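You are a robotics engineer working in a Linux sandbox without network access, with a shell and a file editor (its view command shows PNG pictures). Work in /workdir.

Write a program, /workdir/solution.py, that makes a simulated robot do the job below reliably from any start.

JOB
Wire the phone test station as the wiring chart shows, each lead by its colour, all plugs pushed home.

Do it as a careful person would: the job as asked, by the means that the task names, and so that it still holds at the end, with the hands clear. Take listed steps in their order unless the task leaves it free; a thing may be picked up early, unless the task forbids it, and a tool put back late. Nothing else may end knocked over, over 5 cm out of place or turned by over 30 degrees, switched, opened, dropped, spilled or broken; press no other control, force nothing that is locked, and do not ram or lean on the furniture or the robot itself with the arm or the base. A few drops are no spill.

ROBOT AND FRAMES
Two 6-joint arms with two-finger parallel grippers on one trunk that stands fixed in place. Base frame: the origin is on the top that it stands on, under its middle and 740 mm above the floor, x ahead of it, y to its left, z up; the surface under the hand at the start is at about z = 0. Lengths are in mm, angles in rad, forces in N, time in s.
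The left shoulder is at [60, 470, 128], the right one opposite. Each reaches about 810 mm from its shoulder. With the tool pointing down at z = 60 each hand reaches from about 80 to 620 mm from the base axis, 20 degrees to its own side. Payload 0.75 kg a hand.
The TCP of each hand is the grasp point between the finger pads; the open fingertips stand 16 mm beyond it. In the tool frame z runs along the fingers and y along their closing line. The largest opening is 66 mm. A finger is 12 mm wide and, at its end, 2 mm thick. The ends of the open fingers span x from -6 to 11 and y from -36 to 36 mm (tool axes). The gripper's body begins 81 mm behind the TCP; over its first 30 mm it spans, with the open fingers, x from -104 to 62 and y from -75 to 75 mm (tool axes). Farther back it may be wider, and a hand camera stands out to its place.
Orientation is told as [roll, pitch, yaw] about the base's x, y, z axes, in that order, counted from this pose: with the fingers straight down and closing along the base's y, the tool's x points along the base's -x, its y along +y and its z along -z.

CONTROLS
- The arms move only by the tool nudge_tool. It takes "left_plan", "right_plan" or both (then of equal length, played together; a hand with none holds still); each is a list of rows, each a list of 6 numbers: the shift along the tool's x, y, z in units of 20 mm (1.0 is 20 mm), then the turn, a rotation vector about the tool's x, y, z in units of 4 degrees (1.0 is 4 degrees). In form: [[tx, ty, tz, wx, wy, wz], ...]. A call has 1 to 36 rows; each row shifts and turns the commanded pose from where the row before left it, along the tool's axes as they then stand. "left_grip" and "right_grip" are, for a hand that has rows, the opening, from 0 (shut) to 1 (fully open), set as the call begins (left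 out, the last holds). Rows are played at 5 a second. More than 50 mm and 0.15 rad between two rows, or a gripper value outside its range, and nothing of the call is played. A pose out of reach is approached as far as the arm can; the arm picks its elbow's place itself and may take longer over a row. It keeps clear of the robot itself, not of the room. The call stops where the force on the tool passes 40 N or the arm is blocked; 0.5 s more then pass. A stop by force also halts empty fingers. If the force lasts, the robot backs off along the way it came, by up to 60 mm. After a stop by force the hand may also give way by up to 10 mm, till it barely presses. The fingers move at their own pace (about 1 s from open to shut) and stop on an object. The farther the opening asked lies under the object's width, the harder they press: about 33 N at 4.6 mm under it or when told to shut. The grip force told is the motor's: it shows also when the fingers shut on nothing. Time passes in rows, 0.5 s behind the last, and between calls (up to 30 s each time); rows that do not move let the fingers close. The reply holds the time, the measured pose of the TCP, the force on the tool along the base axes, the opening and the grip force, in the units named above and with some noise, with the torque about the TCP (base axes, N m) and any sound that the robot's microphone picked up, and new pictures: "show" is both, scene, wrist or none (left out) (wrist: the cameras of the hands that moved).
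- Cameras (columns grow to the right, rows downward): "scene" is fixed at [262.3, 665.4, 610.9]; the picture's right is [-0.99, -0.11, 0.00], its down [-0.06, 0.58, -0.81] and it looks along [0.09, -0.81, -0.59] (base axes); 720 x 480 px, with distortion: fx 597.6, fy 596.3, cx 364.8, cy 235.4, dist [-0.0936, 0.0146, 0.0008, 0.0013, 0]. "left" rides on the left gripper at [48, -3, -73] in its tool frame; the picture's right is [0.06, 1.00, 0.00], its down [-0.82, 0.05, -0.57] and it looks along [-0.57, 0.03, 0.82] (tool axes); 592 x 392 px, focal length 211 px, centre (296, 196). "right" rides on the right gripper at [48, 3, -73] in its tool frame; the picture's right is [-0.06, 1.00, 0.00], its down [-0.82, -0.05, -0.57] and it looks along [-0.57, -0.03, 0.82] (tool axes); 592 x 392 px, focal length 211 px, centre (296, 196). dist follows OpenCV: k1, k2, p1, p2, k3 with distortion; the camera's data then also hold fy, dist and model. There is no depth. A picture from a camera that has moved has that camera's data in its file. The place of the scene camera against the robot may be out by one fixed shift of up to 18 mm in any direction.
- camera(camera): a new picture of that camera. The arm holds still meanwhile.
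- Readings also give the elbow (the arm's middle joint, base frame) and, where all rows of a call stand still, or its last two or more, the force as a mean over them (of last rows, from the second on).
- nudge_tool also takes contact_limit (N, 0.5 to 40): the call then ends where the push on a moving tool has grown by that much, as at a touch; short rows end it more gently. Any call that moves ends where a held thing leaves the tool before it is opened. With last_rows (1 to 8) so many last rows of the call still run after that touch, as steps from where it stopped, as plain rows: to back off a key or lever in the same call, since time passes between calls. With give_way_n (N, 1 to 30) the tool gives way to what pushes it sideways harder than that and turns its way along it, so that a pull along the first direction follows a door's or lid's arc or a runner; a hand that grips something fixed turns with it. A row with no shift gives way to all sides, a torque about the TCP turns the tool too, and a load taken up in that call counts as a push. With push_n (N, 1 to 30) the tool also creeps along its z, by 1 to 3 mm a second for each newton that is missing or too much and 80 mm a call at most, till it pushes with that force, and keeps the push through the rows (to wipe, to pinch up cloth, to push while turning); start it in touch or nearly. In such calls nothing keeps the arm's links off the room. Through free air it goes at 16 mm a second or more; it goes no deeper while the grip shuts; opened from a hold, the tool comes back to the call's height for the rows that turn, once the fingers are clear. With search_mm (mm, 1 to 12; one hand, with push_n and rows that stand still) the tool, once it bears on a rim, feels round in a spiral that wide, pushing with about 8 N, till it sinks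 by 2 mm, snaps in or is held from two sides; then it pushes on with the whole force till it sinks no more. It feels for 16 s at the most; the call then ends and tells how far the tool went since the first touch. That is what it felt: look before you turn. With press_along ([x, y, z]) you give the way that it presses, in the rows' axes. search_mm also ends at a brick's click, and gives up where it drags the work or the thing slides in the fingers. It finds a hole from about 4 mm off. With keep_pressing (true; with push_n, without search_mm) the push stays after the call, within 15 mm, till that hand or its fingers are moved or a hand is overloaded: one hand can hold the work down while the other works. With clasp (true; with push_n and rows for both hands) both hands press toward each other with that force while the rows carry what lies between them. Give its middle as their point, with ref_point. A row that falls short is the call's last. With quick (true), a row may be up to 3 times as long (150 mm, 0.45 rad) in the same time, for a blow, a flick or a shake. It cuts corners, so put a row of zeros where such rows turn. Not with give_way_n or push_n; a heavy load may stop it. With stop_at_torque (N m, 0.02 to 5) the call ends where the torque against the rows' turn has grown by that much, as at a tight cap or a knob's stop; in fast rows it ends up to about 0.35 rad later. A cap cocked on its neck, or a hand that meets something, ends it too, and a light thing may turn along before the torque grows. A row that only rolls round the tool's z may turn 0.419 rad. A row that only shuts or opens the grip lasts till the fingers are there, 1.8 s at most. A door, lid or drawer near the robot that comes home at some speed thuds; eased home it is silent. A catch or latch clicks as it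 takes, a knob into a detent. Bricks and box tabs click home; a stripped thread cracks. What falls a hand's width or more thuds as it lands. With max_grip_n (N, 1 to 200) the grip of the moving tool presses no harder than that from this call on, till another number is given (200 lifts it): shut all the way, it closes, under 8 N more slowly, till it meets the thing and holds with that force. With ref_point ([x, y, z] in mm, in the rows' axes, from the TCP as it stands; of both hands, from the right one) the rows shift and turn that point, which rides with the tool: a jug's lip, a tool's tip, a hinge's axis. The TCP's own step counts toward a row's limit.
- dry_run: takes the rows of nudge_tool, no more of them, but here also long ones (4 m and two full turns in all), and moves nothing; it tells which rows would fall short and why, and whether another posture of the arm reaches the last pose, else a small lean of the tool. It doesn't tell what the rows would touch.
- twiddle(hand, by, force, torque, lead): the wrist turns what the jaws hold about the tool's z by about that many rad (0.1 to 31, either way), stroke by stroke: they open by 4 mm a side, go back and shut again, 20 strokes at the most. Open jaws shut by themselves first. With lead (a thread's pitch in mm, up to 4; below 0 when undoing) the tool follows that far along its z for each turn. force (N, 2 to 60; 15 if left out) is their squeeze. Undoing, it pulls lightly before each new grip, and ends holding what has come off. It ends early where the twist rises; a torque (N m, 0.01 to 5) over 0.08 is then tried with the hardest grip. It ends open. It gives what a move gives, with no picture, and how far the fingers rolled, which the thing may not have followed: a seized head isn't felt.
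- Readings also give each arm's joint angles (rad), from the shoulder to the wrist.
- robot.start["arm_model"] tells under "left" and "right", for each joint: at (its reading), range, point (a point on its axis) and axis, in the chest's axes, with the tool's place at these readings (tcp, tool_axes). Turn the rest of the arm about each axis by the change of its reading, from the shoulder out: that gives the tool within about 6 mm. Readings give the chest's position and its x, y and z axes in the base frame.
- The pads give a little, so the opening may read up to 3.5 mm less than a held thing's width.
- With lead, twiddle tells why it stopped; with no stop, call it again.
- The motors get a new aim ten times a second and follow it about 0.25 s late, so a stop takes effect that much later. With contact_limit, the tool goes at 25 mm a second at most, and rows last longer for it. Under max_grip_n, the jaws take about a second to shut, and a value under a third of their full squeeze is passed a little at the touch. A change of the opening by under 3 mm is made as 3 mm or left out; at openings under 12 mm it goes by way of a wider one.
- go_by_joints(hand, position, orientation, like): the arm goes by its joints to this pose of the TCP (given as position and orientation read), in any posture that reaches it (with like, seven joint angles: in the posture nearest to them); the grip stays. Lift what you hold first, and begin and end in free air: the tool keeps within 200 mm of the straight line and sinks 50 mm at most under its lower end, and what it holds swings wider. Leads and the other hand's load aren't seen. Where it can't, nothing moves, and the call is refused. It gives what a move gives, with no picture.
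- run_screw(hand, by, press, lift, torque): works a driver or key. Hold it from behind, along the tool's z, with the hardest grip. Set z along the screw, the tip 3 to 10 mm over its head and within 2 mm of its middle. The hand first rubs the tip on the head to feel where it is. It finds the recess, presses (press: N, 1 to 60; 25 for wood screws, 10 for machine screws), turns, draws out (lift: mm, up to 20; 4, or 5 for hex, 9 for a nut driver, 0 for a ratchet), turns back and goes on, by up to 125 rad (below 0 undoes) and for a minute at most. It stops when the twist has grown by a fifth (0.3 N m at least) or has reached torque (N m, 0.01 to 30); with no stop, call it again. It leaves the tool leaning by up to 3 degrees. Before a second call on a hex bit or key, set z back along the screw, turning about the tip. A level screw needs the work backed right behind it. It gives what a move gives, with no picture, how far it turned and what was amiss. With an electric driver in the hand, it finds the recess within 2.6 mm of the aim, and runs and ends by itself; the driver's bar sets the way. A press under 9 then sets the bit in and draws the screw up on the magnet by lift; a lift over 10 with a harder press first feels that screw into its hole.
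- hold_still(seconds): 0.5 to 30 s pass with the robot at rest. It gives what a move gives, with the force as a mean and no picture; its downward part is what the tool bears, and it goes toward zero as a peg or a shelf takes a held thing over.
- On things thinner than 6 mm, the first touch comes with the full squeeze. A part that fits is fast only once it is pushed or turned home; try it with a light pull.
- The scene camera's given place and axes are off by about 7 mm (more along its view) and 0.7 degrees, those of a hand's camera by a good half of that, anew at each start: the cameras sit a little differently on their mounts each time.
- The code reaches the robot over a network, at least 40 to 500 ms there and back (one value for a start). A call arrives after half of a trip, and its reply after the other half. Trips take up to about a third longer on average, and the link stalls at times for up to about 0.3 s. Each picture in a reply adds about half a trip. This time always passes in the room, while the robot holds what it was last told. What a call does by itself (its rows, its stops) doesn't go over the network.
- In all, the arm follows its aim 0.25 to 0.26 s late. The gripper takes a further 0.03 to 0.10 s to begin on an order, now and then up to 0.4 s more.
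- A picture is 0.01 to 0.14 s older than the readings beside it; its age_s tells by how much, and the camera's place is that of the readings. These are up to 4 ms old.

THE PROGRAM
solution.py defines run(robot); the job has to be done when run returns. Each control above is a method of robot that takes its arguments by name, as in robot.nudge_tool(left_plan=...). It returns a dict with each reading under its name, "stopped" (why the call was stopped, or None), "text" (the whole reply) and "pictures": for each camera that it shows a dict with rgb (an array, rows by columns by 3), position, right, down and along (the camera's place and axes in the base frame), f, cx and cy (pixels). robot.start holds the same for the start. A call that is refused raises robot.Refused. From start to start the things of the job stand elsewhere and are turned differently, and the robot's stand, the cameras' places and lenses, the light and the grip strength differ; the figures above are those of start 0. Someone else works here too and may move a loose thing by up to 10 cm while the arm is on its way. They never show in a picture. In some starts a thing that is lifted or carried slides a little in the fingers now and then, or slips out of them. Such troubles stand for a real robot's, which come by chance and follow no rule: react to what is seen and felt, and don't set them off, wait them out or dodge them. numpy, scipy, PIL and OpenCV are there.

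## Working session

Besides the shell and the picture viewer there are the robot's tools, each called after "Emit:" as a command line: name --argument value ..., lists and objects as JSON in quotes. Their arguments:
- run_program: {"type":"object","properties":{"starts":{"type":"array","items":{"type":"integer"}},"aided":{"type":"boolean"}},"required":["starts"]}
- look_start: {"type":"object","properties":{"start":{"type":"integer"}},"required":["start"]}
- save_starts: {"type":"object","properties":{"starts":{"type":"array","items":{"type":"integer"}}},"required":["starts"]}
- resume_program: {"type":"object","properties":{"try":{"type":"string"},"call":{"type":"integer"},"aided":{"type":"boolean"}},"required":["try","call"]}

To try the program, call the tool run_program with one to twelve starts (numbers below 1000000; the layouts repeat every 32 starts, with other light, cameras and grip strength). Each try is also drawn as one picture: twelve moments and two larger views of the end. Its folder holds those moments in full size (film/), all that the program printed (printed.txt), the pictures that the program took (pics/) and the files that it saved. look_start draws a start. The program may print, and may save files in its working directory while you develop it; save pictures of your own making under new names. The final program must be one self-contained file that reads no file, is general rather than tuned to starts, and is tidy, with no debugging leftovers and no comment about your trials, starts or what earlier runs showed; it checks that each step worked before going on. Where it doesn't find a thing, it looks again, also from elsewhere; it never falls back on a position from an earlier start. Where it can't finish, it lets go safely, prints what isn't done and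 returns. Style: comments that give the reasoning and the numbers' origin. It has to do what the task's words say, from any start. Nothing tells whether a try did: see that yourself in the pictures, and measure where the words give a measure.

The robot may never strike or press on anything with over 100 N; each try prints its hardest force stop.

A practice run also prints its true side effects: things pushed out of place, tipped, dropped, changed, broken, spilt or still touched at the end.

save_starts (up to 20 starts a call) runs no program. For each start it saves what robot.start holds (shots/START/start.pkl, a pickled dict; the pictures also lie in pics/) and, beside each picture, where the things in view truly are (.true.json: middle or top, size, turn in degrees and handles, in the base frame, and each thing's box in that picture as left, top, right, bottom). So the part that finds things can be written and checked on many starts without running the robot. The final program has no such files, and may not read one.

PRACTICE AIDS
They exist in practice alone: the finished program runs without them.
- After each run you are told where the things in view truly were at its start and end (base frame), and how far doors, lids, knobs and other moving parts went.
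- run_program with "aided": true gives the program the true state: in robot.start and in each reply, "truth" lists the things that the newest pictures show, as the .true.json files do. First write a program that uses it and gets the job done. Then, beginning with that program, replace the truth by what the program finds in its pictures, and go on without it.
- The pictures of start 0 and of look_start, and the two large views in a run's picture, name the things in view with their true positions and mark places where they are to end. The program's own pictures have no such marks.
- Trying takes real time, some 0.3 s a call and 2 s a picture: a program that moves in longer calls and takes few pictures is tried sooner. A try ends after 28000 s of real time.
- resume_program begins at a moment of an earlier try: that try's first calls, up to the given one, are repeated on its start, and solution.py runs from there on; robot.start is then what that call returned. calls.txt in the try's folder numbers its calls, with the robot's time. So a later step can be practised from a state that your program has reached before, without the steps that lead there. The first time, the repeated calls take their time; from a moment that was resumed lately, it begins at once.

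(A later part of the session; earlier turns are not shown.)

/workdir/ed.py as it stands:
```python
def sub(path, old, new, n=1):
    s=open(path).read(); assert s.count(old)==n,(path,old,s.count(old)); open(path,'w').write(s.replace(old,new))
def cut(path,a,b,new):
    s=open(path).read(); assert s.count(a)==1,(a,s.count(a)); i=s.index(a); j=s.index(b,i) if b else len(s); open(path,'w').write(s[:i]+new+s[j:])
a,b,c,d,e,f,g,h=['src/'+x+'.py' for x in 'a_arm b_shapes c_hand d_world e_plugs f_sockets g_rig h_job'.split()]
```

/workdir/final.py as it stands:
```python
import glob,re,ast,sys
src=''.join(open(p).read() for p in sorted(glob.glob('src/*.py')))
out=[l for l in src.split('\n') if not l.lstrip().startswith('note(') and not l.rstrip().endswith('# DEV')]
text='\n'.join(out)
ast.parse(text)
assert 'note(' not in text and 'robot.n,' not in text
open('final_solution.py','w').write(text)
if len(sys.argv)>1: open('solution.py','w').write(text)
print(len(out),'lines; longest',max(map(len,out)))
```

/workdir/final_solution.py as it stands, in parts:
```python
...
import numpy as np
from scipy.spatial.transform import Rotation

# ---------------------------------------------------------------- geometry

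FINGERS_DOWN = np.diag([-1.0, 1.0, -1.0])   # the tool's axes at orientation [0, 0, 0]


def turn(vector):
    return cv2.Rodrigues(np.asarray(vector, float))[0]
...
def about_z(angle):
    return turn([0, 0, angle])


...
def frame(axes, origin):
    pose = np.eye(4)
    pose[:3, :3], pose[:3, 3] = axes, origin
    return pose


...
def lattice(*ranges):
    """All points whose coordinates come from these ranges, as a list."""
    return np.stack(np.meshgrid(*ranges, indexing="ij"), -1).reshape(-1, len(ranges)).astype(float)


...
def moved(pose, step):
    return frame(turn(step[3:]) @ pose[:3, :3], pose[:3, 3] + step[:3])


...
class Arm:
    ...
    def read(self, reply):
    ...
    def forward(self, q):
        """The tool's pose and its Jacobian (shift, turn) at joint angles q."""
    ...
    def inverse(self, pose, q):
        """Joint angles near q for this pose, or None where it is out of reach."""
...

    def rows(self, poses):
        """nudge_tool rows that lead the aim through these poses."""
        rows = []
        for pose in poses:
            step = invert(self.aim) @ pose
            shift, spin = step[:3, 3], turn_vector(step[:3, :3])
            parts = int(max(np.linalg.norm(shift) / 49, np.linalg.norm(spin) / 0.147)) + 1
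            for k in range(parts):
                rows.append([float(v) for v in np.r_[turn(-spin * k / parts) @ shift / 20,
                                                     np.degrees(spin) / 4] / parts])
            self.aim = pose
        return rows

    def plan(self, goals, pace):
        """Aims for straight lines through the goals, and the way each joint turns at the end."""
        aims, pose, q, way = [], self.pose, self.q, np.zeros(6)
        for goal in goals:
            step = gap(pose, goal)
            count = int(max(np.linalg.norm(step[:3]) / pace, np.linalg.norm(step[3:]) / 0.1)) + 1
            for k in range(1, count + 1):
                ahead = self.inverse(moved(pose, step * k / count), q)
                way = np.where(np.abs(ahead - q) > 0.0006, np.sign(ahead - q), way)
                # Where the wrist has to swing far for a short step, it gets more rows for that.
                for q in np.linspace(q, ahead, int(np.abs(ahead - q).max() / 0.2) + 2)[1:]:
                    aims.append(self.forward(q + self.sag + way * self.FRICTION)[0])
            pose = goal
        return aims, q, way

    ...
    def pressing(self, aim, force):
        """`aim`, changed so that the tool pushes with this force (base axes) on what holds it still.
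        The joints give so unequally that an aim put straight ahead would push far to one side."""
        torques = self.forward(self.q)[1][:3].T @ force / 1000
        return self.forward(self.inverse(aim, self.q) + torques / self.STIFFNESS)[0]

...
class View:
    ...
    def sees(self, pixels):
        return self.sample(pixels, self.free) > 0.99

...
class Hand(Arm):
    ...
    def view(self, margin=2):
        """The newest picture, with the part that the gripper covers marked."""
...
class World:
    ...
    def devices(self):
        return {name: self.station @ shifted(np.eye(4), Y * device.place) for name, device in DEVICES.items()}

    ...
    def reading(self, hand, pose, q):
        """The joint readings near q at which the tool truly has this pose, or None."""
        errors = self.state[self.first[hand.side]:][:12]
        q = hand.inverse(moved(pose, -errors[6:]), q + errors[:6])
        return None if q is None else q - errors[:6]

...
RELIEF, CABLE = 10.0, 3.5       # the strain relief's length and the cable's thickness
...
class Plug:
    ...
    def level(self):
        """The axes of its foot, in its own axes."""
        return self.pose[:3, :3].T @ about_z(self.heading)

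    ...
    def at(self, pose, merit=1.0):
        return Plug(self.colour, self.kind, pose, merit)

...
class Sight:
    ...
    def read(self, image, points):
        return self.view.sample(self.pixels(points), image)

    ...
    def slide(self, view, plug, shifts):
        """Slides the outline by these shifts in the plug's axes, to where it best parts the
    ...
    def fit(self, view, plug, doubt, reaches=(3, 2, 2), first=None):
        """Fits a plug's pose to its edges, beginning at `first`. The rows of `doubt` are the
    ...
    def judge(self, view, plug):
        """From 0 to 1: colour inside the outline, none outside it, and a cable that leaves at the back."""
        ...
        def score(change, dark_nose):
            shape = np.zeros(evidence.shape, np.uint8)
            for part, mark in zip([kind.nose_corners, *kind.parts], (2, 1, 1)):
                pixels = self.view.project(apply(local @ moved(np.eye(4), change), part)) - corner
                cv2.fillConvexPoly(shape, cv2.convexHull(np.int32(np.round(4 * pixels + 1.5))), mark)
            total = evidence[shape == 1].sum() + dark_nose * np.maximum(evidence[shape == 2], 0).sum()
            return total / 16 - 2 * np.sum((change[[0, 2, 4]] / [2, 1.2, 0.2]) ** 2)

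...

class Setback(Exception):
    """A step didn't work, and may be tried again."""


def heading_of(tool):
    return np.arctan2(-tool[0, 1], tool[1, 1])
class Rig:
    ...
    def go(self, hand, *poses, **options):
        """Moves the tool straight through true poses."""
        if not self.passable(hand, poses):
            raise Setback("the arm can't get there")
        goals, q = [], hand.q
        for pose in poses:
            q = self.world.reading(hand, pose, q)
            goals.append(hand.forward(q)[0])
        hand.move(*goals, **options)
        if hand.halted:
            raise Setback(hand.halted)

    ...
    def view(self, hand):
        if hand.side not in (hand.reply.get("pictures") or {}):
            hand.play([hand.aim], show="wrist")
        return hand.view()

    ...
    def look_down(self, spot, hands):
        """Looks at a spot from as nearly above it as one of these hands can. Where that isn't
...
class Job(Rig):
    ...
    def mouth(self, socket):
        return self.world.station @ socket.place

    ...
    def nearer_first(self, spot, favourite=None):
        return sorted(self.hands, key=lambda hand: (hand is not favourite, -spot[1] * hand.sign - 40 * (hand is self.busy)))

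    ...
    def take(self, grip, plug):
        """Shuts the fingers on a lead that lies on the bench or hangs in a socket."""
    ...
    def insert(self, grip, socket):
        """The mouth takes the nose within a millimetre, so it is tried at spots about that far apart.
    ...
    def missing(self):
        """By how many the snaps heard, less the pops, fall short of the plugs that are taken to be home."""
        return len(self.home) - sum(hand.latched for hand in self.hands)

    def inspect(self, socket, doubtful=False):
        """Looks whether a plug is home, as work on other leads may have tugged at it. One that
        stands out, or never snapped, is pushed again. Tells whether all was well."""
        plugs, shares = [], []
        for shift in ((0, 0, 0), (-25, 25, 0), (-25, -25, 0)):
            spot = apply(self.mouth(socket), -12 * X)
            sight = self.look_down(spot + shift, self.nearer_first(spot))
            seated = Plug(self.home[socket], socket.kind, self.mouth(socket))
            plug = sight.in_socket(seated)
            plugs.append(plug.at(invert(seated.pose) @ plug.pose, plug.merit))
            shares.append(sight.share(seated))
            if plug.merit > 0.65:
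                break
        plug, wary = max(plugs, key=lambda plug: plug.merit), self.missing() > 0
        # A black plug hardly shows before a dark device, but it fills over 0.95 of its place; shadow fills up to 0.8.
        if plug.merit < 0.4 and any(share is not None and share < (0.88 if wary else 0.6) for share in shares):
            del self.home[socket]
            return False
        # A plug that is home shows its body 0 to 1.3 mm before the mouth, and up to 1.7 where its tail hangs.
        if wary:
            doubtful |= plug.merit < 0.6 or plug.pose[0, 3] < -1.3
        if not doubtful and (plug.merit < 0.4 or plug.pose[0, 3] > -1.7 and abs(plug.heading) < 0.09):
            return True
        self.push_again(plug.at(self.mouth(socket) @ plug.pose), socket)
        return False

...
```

```bash
cd /workdir && cat src/e_plugs.py
```

```text
# ---------------------------------------------------------------- plugs and cables

RELIEF, CABLE = 10.0, 3.5       # the strain relief's length and the cable's thickness


class Kind:
    """A size of plug. Its frame: the middle of the body's front, x along the nose, z up."""

    def __init__(self, name, length, width, height, nose, nose_size):
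        self.name, self.length, self.width, self.height, self.nose = name, length, width, height, nose
        self.low, self.high = np.array([-length, -width / 2, -height / 2]), np.array([0, width / 2, height / 2])
        # Corner points of the body, less its rounding, and of the strain relief.
        ring = np.array([[0, np.cos(a), np.sin(a)] for a in np.arange(12) * np.pi / 6])
        self.parts = [np.vstack([lattice(*zip(self.low + cut, self.high - cut)) for cut in 0.8 * (1 - np.eye(3))]),
                      np.vstack([3.25 * ring - length * X, 2.25 * ring - (length + RELIEF) * X])]
        self.nose_corners = lattice((0, nose), *[(-half, half) for half in np.array(nose_size) / 2])

    def edges(self, colour):
        """The body's edges and those of the strain relief, which tapers from 6.5 to 4.5 mm."""
        parts = [box_edges(self.low, self.high, 1.2, colour, (8, 6, 2))]
        for back, radius in ((3, 2.95), (5, 2.75), (7, 2.55), (9, 2.35)):
            spot = (-self.length - back, 0, 0)
            parts += [edge(spot, spot, a, b, radius, colour, 1) for a in (Y, -Y) for b in (Z, -Z)]
        return np.vstack(parts)


WIDE, NARROW = Kind("wide", 24, 16.5, 9, 9, (12, 4.5)), Kind("narrow", 23, 12, 8, 7, (8.3, 2.6))
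LEADS = {"yellow": YELLOW, "black": DARK, "red": RED, "blue": BLUE}
PLUG_EDGES = {(colour, kind): kind.edges(LEADS[colour]) for colour in LEADS for kind in (WIDE, NARROW)}


class Plug:
    def __init__(self, colour, kind, pose, merit=1.0):
        self.colour, self.kind, self.pose, self.merit = colour, kind, pose, merit

    @property
    def middle(self):
        return apply(self.pose, (-self.kind.length / 2, 0, 0))

    @property
    def heading(self):
        return np.arctan2(self.pose[1, 0], self.pose[0, 0])

    @property
    def foot(self):
        """A level frame under the body's front."""
        depth = np.abs(self.pose[2, 1:3]) @ self.kind.high[1:]
        return frame(about_z(self.heading), (*self.pose[:2, 3], self.middle[2] - depth))

    @property
    def on_bench(self):
        """Whether it is on the bench, and not up in a socket."""
        return self.foot[2, 3] < 20

    @property
    def level(self):
        """The axes of its foot, in its own axes."""
        return self.pose[:3, :3].T @ about_z(self.heading)

    @property
    def pitch(self):
        """By how much its tail is raised."""
        return -np.arcsin(self.pose[2, 0])

    @property
    def roll(self):
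        """By how much it is rolled about its length, whichever face is up."""
        return np.arctan(self.pose[2, 1] / self.pose[2, 2])

    def lying(self, pitch, roll):
        """The plug on the same spot of the bench, as its cable may hold it: tail raised, and rolled."""
        axes = about_z(self.heading) @ turn(Y * pitch) @ turn(X * roll)
        lowest = (np.vstack([self.kind.nose_corners, self.kind.parts[0]]) @ axes[2]).min()
        return self.at(frame(axes, (*(self.middle + axes[:, 0] * self.kind.length / 2)[:2], -lowest)))

    def at(self, pose, merit=1.0):
        return Plug(self.colour, self.kind, pose, merit)

    def as_other_kind(self):
        other = Plug(self.colour, NARROW if self.kind is WIDE else WIDE, self.pose)
        return other.at(other.lying(0, 0).pose, self.merit)

    def distance(self, other):
        return np.linalg.norm(self.middle - other.middle)

    def outline(self, view, pose):
        """The outline at this pose in the camera's frame, less what the plug itself covers."""
        edges, kind = PLUG_EDGES[self.colour, self.kind], self.kind
        rows, points, pixels, normals = view.outline(edges, pose)
        eye = invert(pose)[:3, 3]
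        beyond = points + 60 * (points - eye) / np.linalg.norm(points - eye, axis=1)[:, None]
        relief = edges[rows, 9] > 2
        clear = np.where(relief, ~hidden(beyond, eye, kind.low - 0.8, kind.high + 0.8),
                         ~hidden(beyond, eye, np.array([-kind.length - 40, -3.6, -3.6]),
                                 np.array([-kind.length, 3.6, 3.6])))
        return points[clear], pixels[clear], normals[clear]


def likeness(rgb, colour):
    """From 0 to 1, how much each pixel has a lead's colour."""
    red, green, blue = np.moveaxis(rgb, -1, 0)
    top = rgb.max(-1)
    if colour == "black":
        return np.clip((0.68 - top) / 0.3, 0, 1) * np.clip(2 - 5 * (top - rgb.min(-1)) / (top + 0.15), 0, 1)
    lead = {"yellow": np.minimum(red, green) - blue, "red": red - np.maximum(green, blue),
            "blue": blue - np.maximum(red, green)}[colour]
    return np.clip((lead / (top + 0.15) - 0.08) / 0.27, 0, 1)


def disc(size):
    return cv2.getStructuringElement(cv2.MORPH_ELLIPSE, (size, size))


class Sight:
    """What a picture shows of the leads, given the camera's pose."""

    def __init__(self, view, camera, devices):
        self.view, self.camera, self.into = view, camera, invert(camera)
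        self.like = {colour: np.float32(likeness(view.rgb, colour)) for colour in LEADS}
        rays = np.c_[(lattice(*(np.arange(0, n, 2) for n in view.size)) - view.centre) / view.f,
                     np.ones(view.size.prod() // 4)] @ camera[:3, :3].T
        bench = rays[:, 2] < -0.1
        ground = camera[:3, 3] + rays * (camera[2, 3] / np.maximum(-rays[:, 2], 0.1))[:, None]
        for name, pose in devices.items():
            bench &= ~hidden(apply(invert(pose), ground), apply(invert(pose), camera[:3, 3]),
                             DEVICES[name].low * [1, 1, 0] - 3, DEVICES[name].high + 3)
        self.bench = view.free * np.kron(bench.reshape(view.size // 2).T, np.ones((2, 2), np.float32))
        # Shadows and the mat are dark too, but broader than any plug.
        black = self.like["black"] - cv2.morphologyEx(self.like["black"] * self.bench, cv2.MORPH_OPEN, np.ones((41, 41)))
        self.slim = {colour: like * self.bench for colour, like in {**self.like, "black": black}.items()}
        self.leads = {**self.slim, "black": 2 * self.slim["black"] - 1}

    def pixels(self, points):
        return self.view.project(apply(self.into, points))

    def read(self, image, points):
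        return self.view.sample(self.pixels(points), image)

    def foreign(self, colour):
        """Where other leads lie on the bench."""
        others = np.max([like for other, like in self.leads.items() if other != colour], 0)
        return np.uint8((others > 0.5) & (others > self.like[colour]))

    def past_others(self, colour):
        """The picture less what other leads cover, with their blurred rims."""
        return self.view.without(cv2.dilate(cv2.morphologyEx(self.foreign(colour), cv2.MORPH_OPEN, disc(3)), disc(3)))

    def slide(self, view, plug, shifts):
        """Slides the outline by these shifts in the plug's axes, to where it best parts the
        lead's colour from the rest."""
        local, like = self.into @ plug.pose, self.like[plug.colour]
        points, _, normals = plug.outline(view, local)
        pixels = view.project(apply(local, points + shifts[:, None]))
        step = max(1.3, 1.5 * view.f / max(local[2, 3], 20)) * normals
        contrast = (view.sample(pixels - step, like) - view.sample(pixels + step, like)) * view.sees(pixels)
        score = contrast.sum(1) / max(len(points), 1)
        return plug.at(plug.pose @ shifted(np.eye(4), shifts[score.argmax()]), score.max())

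    def fit(self, view, plug, doubt, reaches=(3, 2, 2), first=None):
        """Fits a plug's pose to its edges, beginning at `first`. The rows of `doubt` are the
        ways in which it may be off, in its own axes. The merit is the share of edges that fit."""
        known, start = np.linalg.inv(doubt.T @ doubt), self.into @ plug.pose
        change = np.zeros(6) if first is None else gap(np.eye(4), invert(plug.pose) @ first.pose)
        for reach in reaches:
            points, pixels, normals = plug.outline(view, start @ moved(np.eye(4), change))
            visible = view.sees(pixels)
            if visible.sum() < 6:
                return plug.at(plug.pose, 0.0)
            targets, found = view.find_edges(pixels, normals, np.tile(LEADS[plug.colour], (len(points), 1)), reach, 0.04)
            for scale in (reach, reach / 2):
                now = start @ moved(np.eye(4), change)
                off, slope = view.misfit(apply(now, points), targets, normals)
                slope = slope @ now[:3, :3]
                slope = np.c_[slope, np.cross(points, slope)]
                weights = found * robust(off, scale) / 0.6 ** 2
                change = change - np.linalg.solve(known + slope.T * weights @ slope, known @ change + slope.T * weights @ off)
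        return plug.at(plug.pose @ moved(np.eye(4), change), np.sum(found & (np.abs(off) < 0.9)) / visible.sum())

    def judge(self, view, plug):
        """From 0 to 1: colour inside the outline, none outside it, and a cable that leaves at the back."""
        local, like = self.into @ plug.pose, self.like[plug.colour]
        points, pixels, normals = plug.outline(view, local)
        step = max(1.3, 1.2 * view.f / max(local[2, 3], 20)) * normals
        seen = view.sees(pixels + step)
        if len(seen) == 0 or seen.mean() < 0.35 or self.view.sees(pixels + step).mean() < 0.55:
            return plug.at(plug.pose, 0.0)
        contrast = (view.sample(pixels - step, like) - view.sample(pixels + step, like))[seen].mean()
        fan = np.radians(np.arange(-40, 41, 8))[:, None, None]
        cable = (-plug.kind.length - RELIEF, 0, -1.5) + np.array([3, 7, 11, 15])[:, None] * (np.sin(fan) * Y - np.cos(fan) * X)
        cable = view.project(apply(local, cable @ turn(X * -np.arctan2(*plug.pose[2, 1:3])).T))
        tail = np.where(view.sees(cable), view.sample(cable, like), 0.5).mean(1).max()
        return plug.at(plug.pose, contrast * (0.6 + 0.4 * min(1.0, tail / 0.6)) * (1 + plug.merit) / 2
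                       * min(1.0, 0.65 + 0.5 * seen.mean()))

    def find(self, colour, sought=None):
        """The plugs of one colour that lie on the bench within 300 mm of the camera, best first.
        If no other kind than `sought` is to be expected, it is also looked for on its side."""
        view = self.past_others(colour)
        eye, steps = self.camera[:3, 3], np.arange(-270, 270, 1.5)
        grid = lattice(eye[0] + steps, eye[1] + steps, [6]).reshape(len(steps), -1, 3)
        near = np.linalg.norm(grid - eye, axis=-1) < 300
        flat = np.float32(self.read(self.slim[colour], grid) * near)
        covered = self.read(self.view.free - view.free, grid)
        flat = np.maximum(flat, np.minimum(cv2.morphologyEx(flat, cv2.MORPH_CLOSE, disc(9)), covered))
        # A body fills a 7 mm disc, which no cable does, but not much of a 45 mm square.
        thick = cv2.GaussianBlur(cv2.erode(flat, disc(5)), (0, 0), 3) - cv2.blur(flat, (31, 31)) * 0.6
        peaks = np.argwhere((thick > 0.05) & (thick >= cv2.dilate(thick, np.ones((15, 15)))))
        shifts, doubt = lattice(np.arange(-8, 8.1, 2), np.arange(-4.5, 4.6, 1.5), [0]), np.diag([5, 5, 0.3, 0.03, 0.02, 0.3])
        plugs = []
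        self.dbg = flat, thick, peaks  # DEV
        for i, j in sorted(peaks, key=lambda peak: -thick[tuple(peak)])[:12]:
            trials = []
            for kind, roll in [(WIDE, 0), (NARROW, 0)] + [(sought, np.pi / 2)] * (sought is not None):
                plug = Plug(colour, kind, along(kind.length / 2)).lying(0, roll)
                slid = [self.slide(view, plug.at(frame(about_z(heading), (*grid[i, j, :2], 0)) @ plug.pose), shifts @ plug.level.T)
                        for heading in np.radians(np.arange(0, 360, 10))]
                best = int(np.argmax([plug.merit for plug in slid]))
                opposite = max((slid[(best + k) % 36] for k in (17, 18, 19)), key=lambda plug: plug.merit)
                fits = [self.judge(view, self.fit(view, one, doubt @ np.kron(np.eye(2), plug.level.T))) for one in (slid[best], opposite)]
                trials.append(max(fits, key=lambda plug: plug.merit))
                trials[-1].merit -= 0.05 * roll
            # Where another lead hides one side, the picture doesn't tell the kind, and both are kept.
            plugs += [plug for plug in trials if plug.merit > max(trial.merit for trial in trials) - 0.1]
        return sorted(plugs, key=lambda plug: -plug.merit)

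    def track(self, plug, reach, height, tilt=0.04):
        """Finds a plug again within `reach` of where it was seen; `height` and `tilt` are the doubts in those."""
        view, steps = self.past_others(plug.colour), np.arange(-reach, reach + 0.1, 1.0)
        slid = self.slide(view, plug, lattice(steps, steps, [0]) @ plug.level.T)
        doubt = np.diag([3, 3, height, tilt * 1.3, tilt * 0.7, 0.08]) @ np.kron(np.eye(2), plug.level.T)
        return self.judge(view, self.fit(view, slid, doubt, (4, 3, 2, 2)))

    def from_behind(self, plug):
        """Finds a plug again in a slanting view, which also shows whether it lies flat."""
        best = self.track(plug, 14, 0.3)
        if best.merit < 0.7 and plug.on_bench:
            tilted = max((self.track(plug.lying(pitch, roll), 14, 0.3, 0.15)
                          for pitch in (0, 0.25, 0.5) for roll in (0, -0.7, 0.7, np.pi / 2)), key=lambda plug: plug.merit)
            if tilted.merit > best.merit + 0.15:
                return tilted
        return best

    def in_socket(self, plug):
        """Finds a plug that is home at this pose, or stands out from there by up to its nose's length.
        A tug from the side may have left it some 10 degrees askew."""
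        view, shifts = self.past_others(plug.colour), lattice(np.arange(-plug.kind.nose - 1, 1.1, 0.5), (-1, 0, 1), [0])
        slid = max((self.slide(view, plug.at(plug.pose @ frame(about_z(yaw), (0, 0, 0))), shifts)
                    for yaw in np.linspace(-0.2, 0.2, 5)), key=lambda plug: plug.merit)
        return self.judge(view, self.fit(view, slid, np.diag([2, 1, 0.2, 0.02, 0.02, 0.05])))

    def share(self, plug):
        """How much of the place of a plug's top has its colour, as far as other leads leave it bare."""
        kind, view = plug.kind, self.past_others(plug.colour)
        top = lattice(np.arange(-kind.length, -3), np.arange(2, kind.width - 1) - kind.width / 2, [kind.height / 2])
        pixels = self.pixels(apply(plug.pose, top))
        seen = view.sees(pixels)
        return view.sample(pixels, self.like[plug.colour])[seen].mean() if seen.mean() > 0.3 else None

    def between_pads(self, plug):
        """Fits a held plug, first by its silhouette and then by its edges. The pads let it shift
        along them and pitch, and its stiff cable may have lifted its tail by 20 degrees."""
        local, kind = self.into @ plug.pose, plug.kind
        corner = np.int32(self.view.project(apply(local, (-14, 0, 0)))) - 50
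        window = np.s_[corner[1]:corner[1] + 100, corner[0]:corner[0] + 100]
        # Black shows only against the bench.
        view = self.past_others(plug.colour).without(1 - self.bench if plug.colour == "black" else 0 * self.bench)
        evidence = ((2 * self.like[plug.colour] - 1) * view.free)[window]
        # The cable goes on where the strain relief ends, so a stripe as wide as it tells nothing.
        stripe = self.view.project(apply(local, lattice((-14, -45), (-2, 2), [0]))) - corner
        cv2.fillConvexPoly(evidence, cv2.convexHull(np.int32(np.round(stripe))), 0)
        evidence = cv2.resize(evidence, None, fx=4, fy=4)
        # The picture tells only the shift across the line of sight. It is shared out between
        # x and z by how unsure each is, about 2 and 1 mm.
        across = np.cross(apply(invert(plug.pose), self.camera[:3, 3]) + 10 * X, Y)
        across /= np.linalg.norm(across)
        shift = across * [4, 0, 1]
        ways = np.array([np.r_[shift / (shift @ across), 0, 0, 0], np.r_[0, 0, -4, 0, 1, 0] * 0.07])

        def score(change, dark_nose):
            shape = np.zeros(evidence.shape, np.uint8)
            for part, mark in zip([kind.nose_corners, *kind.parts], (2, 1, 1)):
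                pixels = self.view.project(apply(local @ moved(np.eye(4), change), part)) - corner
                cv2.fillConvexPoly(shape, cv2.convexHull(np.int32(np.round(4 * pixels + 1.5))), mark)
            total = evidence[shape == 1].sum() + dark_nose * np.maximum(evidence[shape == 2], 0).sum()
            return total / 16 - 2 * np.sum((change[[0, 2, 4]] / [2, 1.2, 0.2]) ** 2)

        doubt, fits = np.vstack([ways, np.diag([0.05, 0.4, 0.05, 0.01, 0.001, 0.015])]), []
        # The metal nose is bright or dark with what it mirrors, so it may pass for black.
        for dark_nose in {False, plug.colour == "black"}:
            best = max(lattice(np.arange(-7, 7.1), np.arange(-7, 9)) @ ways, key=lambda change: score(change, dark_nose))
            for step in (0.4, 0.15):
                best = max(best + lattice(*[np.arange(-2, 3) * step] * 2) @ ways, key=lambda change: score(change, dark_nose))
            fits.append(self.fit(view, plug.at(plug.pose @ moved(np.eye(4), best)), doubt, (2, 2)))
        return max(fits[::-1], key=lambda plug: plug.merit)

    def tilt(self, plug):
        """By how much a plug that is held by two corners is rolled about its length."""
        view, shifts = self.past_others(plug.colour), lattice(np.arange(-4, 4.1), [0], np.arange(-3, 3.1))

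        def merit(roll):
            slid = self.slide(view, plug.at(plug.pose @ frame(turn(X * roll), (0, 0, 0))), shifts @ turn(X * roll))
            return slid.merit + self.fit(view, slid, np.diag([1, 0.3, 1, 0.05, 0.15, 0.03]), (2, 2)).merit

        return max(np.radians(np.outer((-1, 1), (10, 20, 30, 40, 50)).ravel()), key=merit)

    def trail(self, plug, count=40):
        """Follows the plug's cable over the bench in steps of 4 mm, as far as it shows."""
        own = np.where(self.bench > 0, np.maximum(self.like[plug.colour], 0.4 * self.foreign(plug.colour)), 0.4)
        own = cv2.GaussianBlur(np.float32(own), (0, 0), 1.2)
        paths = np.array([[[*apply(plug.pose, (2 - plug.kind.length - RELIEF, 0, 0))[:2], 2.5]]])
        headings, totals, bends = np.array([plug.heading + np.pi]), np.zeros(1), np.linspace(-0.3, 0.3, 7)
        for _ in range(count):
            headings = (headings[:, None] + bends).ravel()
            paths = np.repeat(paths, len(bends), 0)
            ends = paths[:, -1] + 4 * np.c_[np.cos(headings), np.sin(headings), 0 * headings]
            totals = (totals[:, None] - 4 * bends ** 2).ravel() + self.read(own, ends)
            order = np.argsort(-totals)
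            # Of paths that have come to the same place and heading, only the best goes on.
            _, firsts = np.unique(np.round(np.c_[ends[:, :2] / 0.7, headings / 0.1])[order], axis=0, return_index=True)
            best = order[np.sort(firsts)[:120]]
            paths, headings, totals = np.concatenate([paths, ends[:, None]], 1)[best], headings[best], totals[best]
        lost = np.flatnonzero(np.convolve(self.read(own, paths[0]) < 0.25, np.ones(2), "valid") > 1)
        return paths[0][:max(2, lost[0])] if len(lost) else paths[0]

    def cable_near(self, spot, colour, reach):
        """A frame on the bench, moved up to `reach` sideways and turned onto the nearest cable of this colour; or None."""
        streak = cv2.GaussianBlur(self.slim[colour], (0, 0), 1.2)
        line = lattice(np.arange(-10, 10.1, 2), [0], [CABLE / 2])
        ways = lattice(np.arange(-reach, reach + 0.1, 0.5), np.linspace(-0.6, 0.6, 13))
        spots = [spot @ frame(about_z(yaw), (0, aside, 0)) for aside, yaw in ways]
        shares = self.read(streak, np.array([apply(one, line) for one in spots])).mean(1)
        best = np.argmax(shares - np.abs(ways) @ (0.005, 0.1))
        return spots[best] if shares[best] > 0.6 else None

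    def crossings(self, upper, lower):
        """The spots where one lead lies on another, and so cuts the other's streak in two."""
        strongest = np.max([*self.slim.values(), 0.6 + 0 * self.bench], 0)
        streaks = {colour: np.uint8(slim >= strongest) for colour, slim in self.slim.items()}
        # What keeps close to the coloured leads may be their shadow, unless it is darker than shadows get.
        shade = cv2.dilate(np.max([streaks[colour] for colour in LEADS if colour != "black"], 0), disc(15))
        shade[self.view.rgb.max(-1) < 0.3] = 0

        def parted(colour, streak):
            count, pieces, sizes, _ = cv2.connectedComponentsWithStats(streak)
            clear = (self.slim[colour] > 0.85) & (shade * (colour == "black") == 0) & (pieces > 0)
            return pieces, sizes[:, 4], np.bincount(pieces[clear], minlength=count) > 30

        # A plug hides what merely lies beside it, so only the cable counts.
        blobs, sizes, sure = parted(upper, streaks[upper] & 1 - cv2.dilate(cv2.erode(streaks[upper], disc(9)), disc(17)))
        cable = (sure & (sizes > 60))[blobs]
        pieces, sizes, sure = parted(lower, streaks[lower])
        distances = {k: cv2.distanceTransform(np.uint8(pieces != k), cv2.DIST_L2, 3) for k in range(1, len(sizes)) if sizes[k] > 25}
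        spots = []
        for one, other in itertools.combinations(distances, 2):
            if sure[one] or sure[other]:
                span = np.where(cable, np.maximum(distances[one], distances[other]), np.inf)
                pixel = np.unravel_index(span.argmin(), span.shape)[::-1]
                ray = self.camera[:3, :3] @ np.r_[(pixel - self.view.centre) / self.view.f, 1]
                way = ray * (CABLE - self.camera[2, 3]) / ray[2]
                if span.min() < 13 and np.linalg.norm(way) < 260:
                    spots.append(self.camera[:3, 3] + way)
        return spots

    def clutter(self, plug=None, trail=None):
        """Where the picture shows any lead, less this plug and the first stretch of its cable."""
        if plug is None:
            return np.float32(np.max(list(self.leads.values()), 0) > 0.5)
        kind, own = plug.kind, np.zeros(self.bench.shape, np.uint8)
        for front, back, half in ((kind.nose + 1.5, 0, kind.width / 2), (1.5, -kind.length - 1.5, kind.width / 2 + 1.5),
                                  (0, -kind.length - RELIEF - 2, 5)):
            corners = apply(plug.pose, lattice((front, back), (-half, half), (-kind.height / 2, kind.height / 2)))
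            cv2.fillConvexPoly(own, cv2.convexHull(np.int32(np.round(self.pixels(corners)))), 1)
        for start, end, depth in zip(trail, trail[1:], apply(self.into, trail)[:, 2]):
            ends = np.int32(np.round(self.pixels(np.array([start, end]))))
            cv2.line(own, *map(tuple, ends.tolist()), 1, int(2 * CABLE * self.view.f / max(depth, 40)) + 1)
        foreign = self.foreign(plug.colour)
        if plug.colour != "black":
            # The plug's own nose and shadow are dark, but they don't reach on beyond it as a black cable does.
            black = np.uint8(self.leads["black"] > 0.5)
            count, labels = cv2.connectedComponents(black)
            stray = np.bincount(labels[(own == 0) & (black > 0)], minlength=count) < 40
            foreign[stray[labels] & (black > 0)] = 0
        return np.float32((foreign > 0) | (self.leads[plug.colour] > 0.5) & (own == 0))
```

```bash
cd /workdir && python3 final.py && awk 'length>120{c++} END{print c}' final_solution.py && awk 'length>125{print FILENAME":"FNR": "length": "$0}' final_solution.py | cut -c19-; python3 -m pyflakes final_solution.py 2>&1 | head
```

```text
2126 lines; longest 138
42
396: 126:     finger = np.vstack([np.linspace((11, 2, 16), (18, 18, -20), 4), np.linspace((1, 2, 14), (-18, 8, -40), 5), (30, 35, -50)])
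398: 135:                         lattice([-104], (0, 25, 50, 75), (-81, -111)), (-62, 75, -81), (62, 35, -81), lattice((-20, 30), [75], [-81])])
563: 126:                     score[i:i + 17, j:j + 14] = np.sum(np.clip(step / 0.2, -1, 1) * view.sees(pixels), -1) / max(len(rows), 1)
605: 127:                 self.state = self.state + np.linalg.solve(information, known @ (before - self.state) - slope.T * weights @ off)
806: 126:                 change = change - np.linalg.solve(known + slope.T * weights @ slope, known @ change + slope.T * weights @ off)
819: 127:         cable = (-plug.kind.length - RELIEF, 0, -1.5) + np.array([3, 7, 11, 15])[:, None] * (np.sin(fan) * Y - np.cos(fan) * X)
844: 131:                 slid = [self.slide(view, plug.at(frame(about_z(heading), (*grid[i, j, :2], 0)) @ plug.pose), shifts @ plug.level.T)
848: 138:                 fits = [self.judge(view, self.fit(view, one, doubt @ np.kron(np.eye(2), plug.level.T))) for one in (slid[best], opposite)]
921: 126:                 best = max(best + lattice(*[np.arange(-2, 3) * step] * 2) @ ways, key=lambda change: score(change, dark_nose))
981: 132:         distances = {k: cv2.distanceTransform(np.uint8(pieces != k), cv2.DIST_L2, 3) for k in range(1, len(sizes)) if sizes[k] > 25}
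1347: 135:         spots = sorted(spots + np.r_[self.chance.uniform(-25, 25, 2), 0], key=lambda spot: np.linalg.norm((spot - near) * [1.5, 1, 0]))
1384: 127:         return np.any((up > -4) & (-2 - 0.33 * up < x) & (x < 14 + 0.25 * up) & (np.abs(y) < grip.opening / 2 + 4 + 0.47 * up))
1431: 133:         spots = lattice(mouth[0] - np.arange(70, 260, 15), self.world.state[1] + np.arange(-435, 406, 15), (0, -0.4, 0.4, -0.8, 0.8))
python3.13: No module named pyflakes
```

```bash
cd /workdir && python3 - <<'E'
from ed import *
s=open(a).read()
open(a,'w').write('''"""Wires the phone test station: four leads, eight plugs, each pushed home in its socket.

The readings are some millimetres and degrees off, and a socket takes a plug within one
millimetre, so all fine work goes by the hand cameras:

1. Each hand finds the row of devices. Every later picture of it corrects that hand's readings.
2. The leads are looked over, and those that change places are lifted across one another
   before they are plugged in, so that none can draw another's plug out.
3. Each plug is taken by its sides, seen between the pads, brought before its socket and
   pushed ever harder till it snaps in.
4. All sockets are inspected, and what isn't home is done again.

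Lengths are in mm, angles in rad and forces in N. A pose is a 4 x 4 matrix, in the base frame unless told otherwise.
"""

'''+s)
sub(g,'''class Setback(Exception):
    """A step didn't work, and may be tried again."""


''','')
sub(a,'''from scipy.spatial.transform import Rotation

''','''from scipy.spatial.transform import Rotation


class Setback(Exception):
    """A step didn't work, and may be tried again."""


''')
sub(a,'''                ahead = self.inverse(moved(pose, step * k / count), q)
''','''                ahead = self.joints_for(moved(pose, step * k / count), q)
''')
sub(a,"self.forward(self.inverse(aim, self.q) + torques","self.forward(self.joints_for(aim, self.q) + torques")
sub(a,'''    def rows(self, poses):''','''    def joints_for(self, pose, q):
        """Joint angles near q for a pose that the arm has to take."""
        q = self.inverse(pose, q)
        if q is None:
            raise Setback("the arm can't get there")
        return q

    def rows(self, poses):''')
sub(g,'''            q = self.world.reading(hand, pose, q)
            goals.append''','''            q = self.world.reading(hand, pose, q)
            if q is None:
                raise Setback("the arm can't get there")
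            goals.append''')
sub(h,'''            sight = self.look_down(spot + shift, self.nearer_first(spot))
''','''            sight = self.look_down(spot + shift, self.nearer_first(spot))
            if sight is None:
                continue
''')
sub(h,'''        plug, wary = max(plugs, key=lambda plug: plug.merit), self.missing() > 0
''','''        if not plugs:
            raise Setback("no hand can look at the socket")
        plug, wary = max(plugs, key=lambda plug: plug.merit), self.missing() > 0
''')
# wraps
sub(c,'''    finger = np.vstack([np.linspace((11, 2, 16), (18, 18, -20), 4), np.linspace((1, 2, 14), (-18, 8, -40), 5), (30, 35, -50)])
    points = np.vstack([finger + Y * opening / 2, (72, 25, -62), (35, 25, -55),
                        lattice([-104], (0, 25, 50, 75), (-81, -111)), (-62, 75, -81), (62, 35, -81), lattice((-20, 30), [75], [-81])])
''','''    finger = np.vstack([np.linspace((11, 2, 16), (18, 18, -20), 4),
                        np.linspace((1, 2, 14), (-18, 8, -40), 5), (30, 35, -50)])
    camera = (72, 25, -62), (35, 25, -55)
    body = lattice([-104], (0, 25, 50, 75), (-81, -111)), lattice((-62, -20, 30), [75], [-81]), (62, 35, -81)
    points = np.vstack([finger + Y * opening / 2, *camera, *body])
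''')
sub(d,'''                    score[i:i + 17, j:j + 14] = np.sum(np.clip(step / 0.2, -1, 1) * view.sees(pixels), -1) / max(len(rows), 1)
''','''                    votes = np.clip(step / 0.2, -1, 1) * view.sees(pixels)
                    score[i:i + 17, j:j + 14] = votes.sum(-1) / max(len(rows), 1)
''')
sub(d,'''                self.state = self.state + np.linalg.solve(information, known @ (before - self.state) - slope.T * weights @ off)
''','''                pull = known @ (before - self.state) - slope.T * weights @ off
                self.state = self.state + np.linalg.solve(information, pull)
''')
sub(e,'''                change = change - np.linalg.solve(known + slope.T * weights @ slope, known @ change + slope.T * weights @ off)
''','''                pull = known @ change + slope.T * weights @ off
                change = change - np.linalg.solve(known + slope.T * weights @ slope, pull)
''')
sub(e,'''        fan = np.radians(np.arange(-40, 41, 8))[:, None, None]
        cable = (-plug.kind.length - RELIEF, 0, -1.5) + np.array([3, 7, 11, 15])[:, None] * (np.sin(fan) * Y - np.cos(fan) * X)
''','''        fan, runs = np.radians(np.arange(-40, 41, 8))[:, None, None], np.array([3, 7, 11, 15])[:, None]
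        cable = (-plug.kind.length - RELIEF, 0, -1.5) + runs * (np.sin(fan) * Y - np.cos(fan) * X)
''')
sub(e,'''                slid = [self.slide(view, plug.at(frame(about_z(heading), (*grid[i, j, :2], 0)) @ plug.pose), shifts @ plug.level.T)
                        for heading in np.radians(np.arange(0, 360, 10))]
''','''                places = [frame(about_z(heading), (*grid[i, j, :2], 0)) for heading in np.radians(np.arange(0, 360, 10))]
                slid = [self.slide(view, plug.at(place @ plug.pose), shifts @ plug.level.T) for place in places]
''')
sub(e,'''                fits = [self.judge(view, self.fit(view, one, doubt @ np.kron(np.eye(2), plug.level.T))) for one in (slid[best], opposite)]
''','''                fits = [self.judge(view, self.fit(view, one, doubt @ np.kron(np.eye(2), plug.level.T)))
                        for one in (slid[best], opposite)]
''')
sub(e,'''                best = max(best + lattice(*[np.arange(-2, 3) * step] * 2) @ ways, key=lambda change: score(change, dark_nose))
''','''                changes = best + lattice(*[np.arange(-2, 3) * step] * 2) @ ways
                best = max(changes, key=lambda change: score(change, dark_nose))
''')
sub(e,'''        distances = {k: cv2.distanceTransform(np.uint8(pieces != k), cv2.DIST_L2, 3) for k in range(1, len(sizes)) if sizes[k] > 25}
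''','''        distances = {k: cv2.distanceTransform(np.uint8(pieces != k), cv2.DIST_L2, 3)
                     for k in range(1, len(sizes)) if sizes[k] > 25}
''')
sub(h,'''        spots = sorted(spots + np.r_[self.chance.uniform(-25, 25, 2), 0], key=lambda spot: np.linalg.norm((spot - near) * [1.5, 1, 0]))
        spots.insert(0, near)
''','''        spots[:, :2] += self.chance.uniform(-25, 25, 2)
        spots = [near] + sorted(spots, key=lambda spot: np.linalg.norm((spot - near) * [1.5, 1, 0]))
''')
sub(h,'''        return np.any((up > -4) & (-2 - 0.33 * up < x) & (x < 14 + 0.25 * up) & (np.abs(y) < grip.opening / 2 + 4 + 0.47 * up))
''','''        return np.any((up > -4) & (-2 - 0.33 * up < x) & (x < 14 + 0.25 * up)
                      & (np.abs(y) < grip.opening / 2 + 4 + 0.47 * up))
''')
sub(h,'''        spots = lattice(mouth[0] - np.arange(70, 260, 15), self.world.state[1] + np.arange(-435, 406, 15), (0, -0.4, 0.4, -0.8, 0.8))
''','''        spots = lattice(mouth[0] - np.arange(70, 260, 15), self.world.state[1] + np.arange(-435, 406, 15),
                        (0, -0.4, 0.4, -0.8, 0.8))
''')
E
python3 final.py && awk 'length>120{print FNR": "length": "$0}' final_solution.py
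```

```text
2165 lines; longest 125
569: 123:             parts.append(np.c_[points + Y * DEVICES[name].place, pixels, normals, DEVICES[name].edges[rows, 10:13]][clear])
588: 122:                     rows, points, _, normals = view.outline(device.edges[::2], into @ frame(np.eye(3), grid.mean((0, 1))))
790: 121:         black = self.like["black"] - cv2.morphologyEx(self.like["black"] * self.bench, cv2.MORPH_OPEN, np.ones((41, 41)))
830: 121:             targets, found = view.find_edges(pixels, normals, np.tile(LEADS[plug.colour], (len(points), 1)), reach, 0.04)
870: 125:         shifts, doubt = lattice(np.arange(-8, 8.1, 2), np.arange(-4.5, 4.6, 1.5), [0]), np.diag([5, 5, 0.3, 0.03, 0.02, 0.3])
876: 121:                 places = [frame(about_z(heading), (*grid[i, j, :2], 0)) for heading in np.radians(np.arange(0, 360, 10))]
900: 122:                           for pitch in (0, 0.25, 0.5) for roll in (0, -0.7, 0.7, np.pi / 2)), key=lambda plug: plug.merit)
952: 121:             best = max(lattice(np.arange(-7, 7.1), np.arange(-7, 9)) @ ways, key=lambda change: score(change, dark_nose))
989: 123:         """A frame on the bench, moved up to `reach` sideways and turned onto the nearest cable of this colour; or None."""
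1012: 121:         blobs, sizes, sure = parted(upper, streaks[upper] & 1 - cv2.dilate(cv2.erode(streaks[upper], disc(9)), disc(17)))
1079: 124:         sums = np.array([[cv2.matchTemplate(plane, shape, cv2.TM_CCORR) for plane in cv2.split(patch)] for shape in shapes])
1202: 121:             if poses and all(self.clear(pose, hand.opening) and pose[2, 3] > min(here[2, 3] - 5, 80) for pose in poses) \
1241: 121:                         if eye[0] < self.world.state[0] - 15 and hand.room(pose) > 122 and self.reaches(hand, 66, pose) \
1370: 124:         return sorted(self.hands, key=lambda hand: (hand is not favourite, -spot[1] * hand.sign - 40 * (hand is self.busy)))
1379: 124:         spots = lattice(np.arange(self.world.state[0] - 60, 70, -120), self.world.state[1] + np.arange(-400, 351, 125), [0])
1398: 122:         """Whether the hand can come down on the lead from this height; under a phone's edge it has to come at a slant."""
1450: 125:                 + 0.1 * np.linalg.norm(grip.place[:2, 3]) + 150 * sum(np.linalg.norm(spot[:2, 3] - old) < 14 for old in shun)
1488: 124:         # How a plug comes to lie depends on the run of its cable, so each time it is taken farther from where it lay badly.
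1501: 123:                     # The plug won't come to rest quite where it is put. Where once wasn't enough, its cable turns it back.
1504: 124:                     if all(self.direct_grip(plug.at(frame(about_z(heading), places[k].pose[:3, 3] + aside * Y)), ways, roll)
1607: 125:         # The opening tells a plug, even one that is tilted or on its side, from a cable, and from a plug with one beside it.
1615: 121:         seat = frame(turn(Y * plug.pitch), (-ahead, 0, plug.pose[2, 3] - axis[2, 3] - (max(high, 0) if lying else high)))
1641: 124:                 options.append((0.2 * self.crossed(sight, clutter, path, -length - 8, -8, 8) + 20 * abs(way) - length, end))
1704: 121:         top = lattice(np.arange(2 - kind.length, -1), np.arange(1.5, kind.width - 1) - kind.width / 2, [kind.height / 2])
1721: 121:         """This pose of the tool, moved up or down till the held plug or an opened finger is that high over the bench."""
1886: 122:             self.go(hand, shifted(self.world.tool(hand), -inward * (14 + max(0, self.tip(mouth)[0]))), pace=6, free=False)
1895: 122:         self.farther(grip.hand, 0.6 if socket.kind is WIDE else 1.2)    # noses meet the front that much earlier than seen
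1987: 122:         places = {socket: plug.middle[1] for socket, plug in self.loose_ends(colour).items()} if len(sockets) == 2 else {}
2026: 122:                 if spot.pose[0, 3] < self.world.state[0] - 35 and self.can_hold(grip, spot) and self.can_hold(grip, plug):
2153: 125:                 sound = [socket for socket in SOCKETS.values() if socket in self.home and self.attempt(self.inspect, socket)]
```

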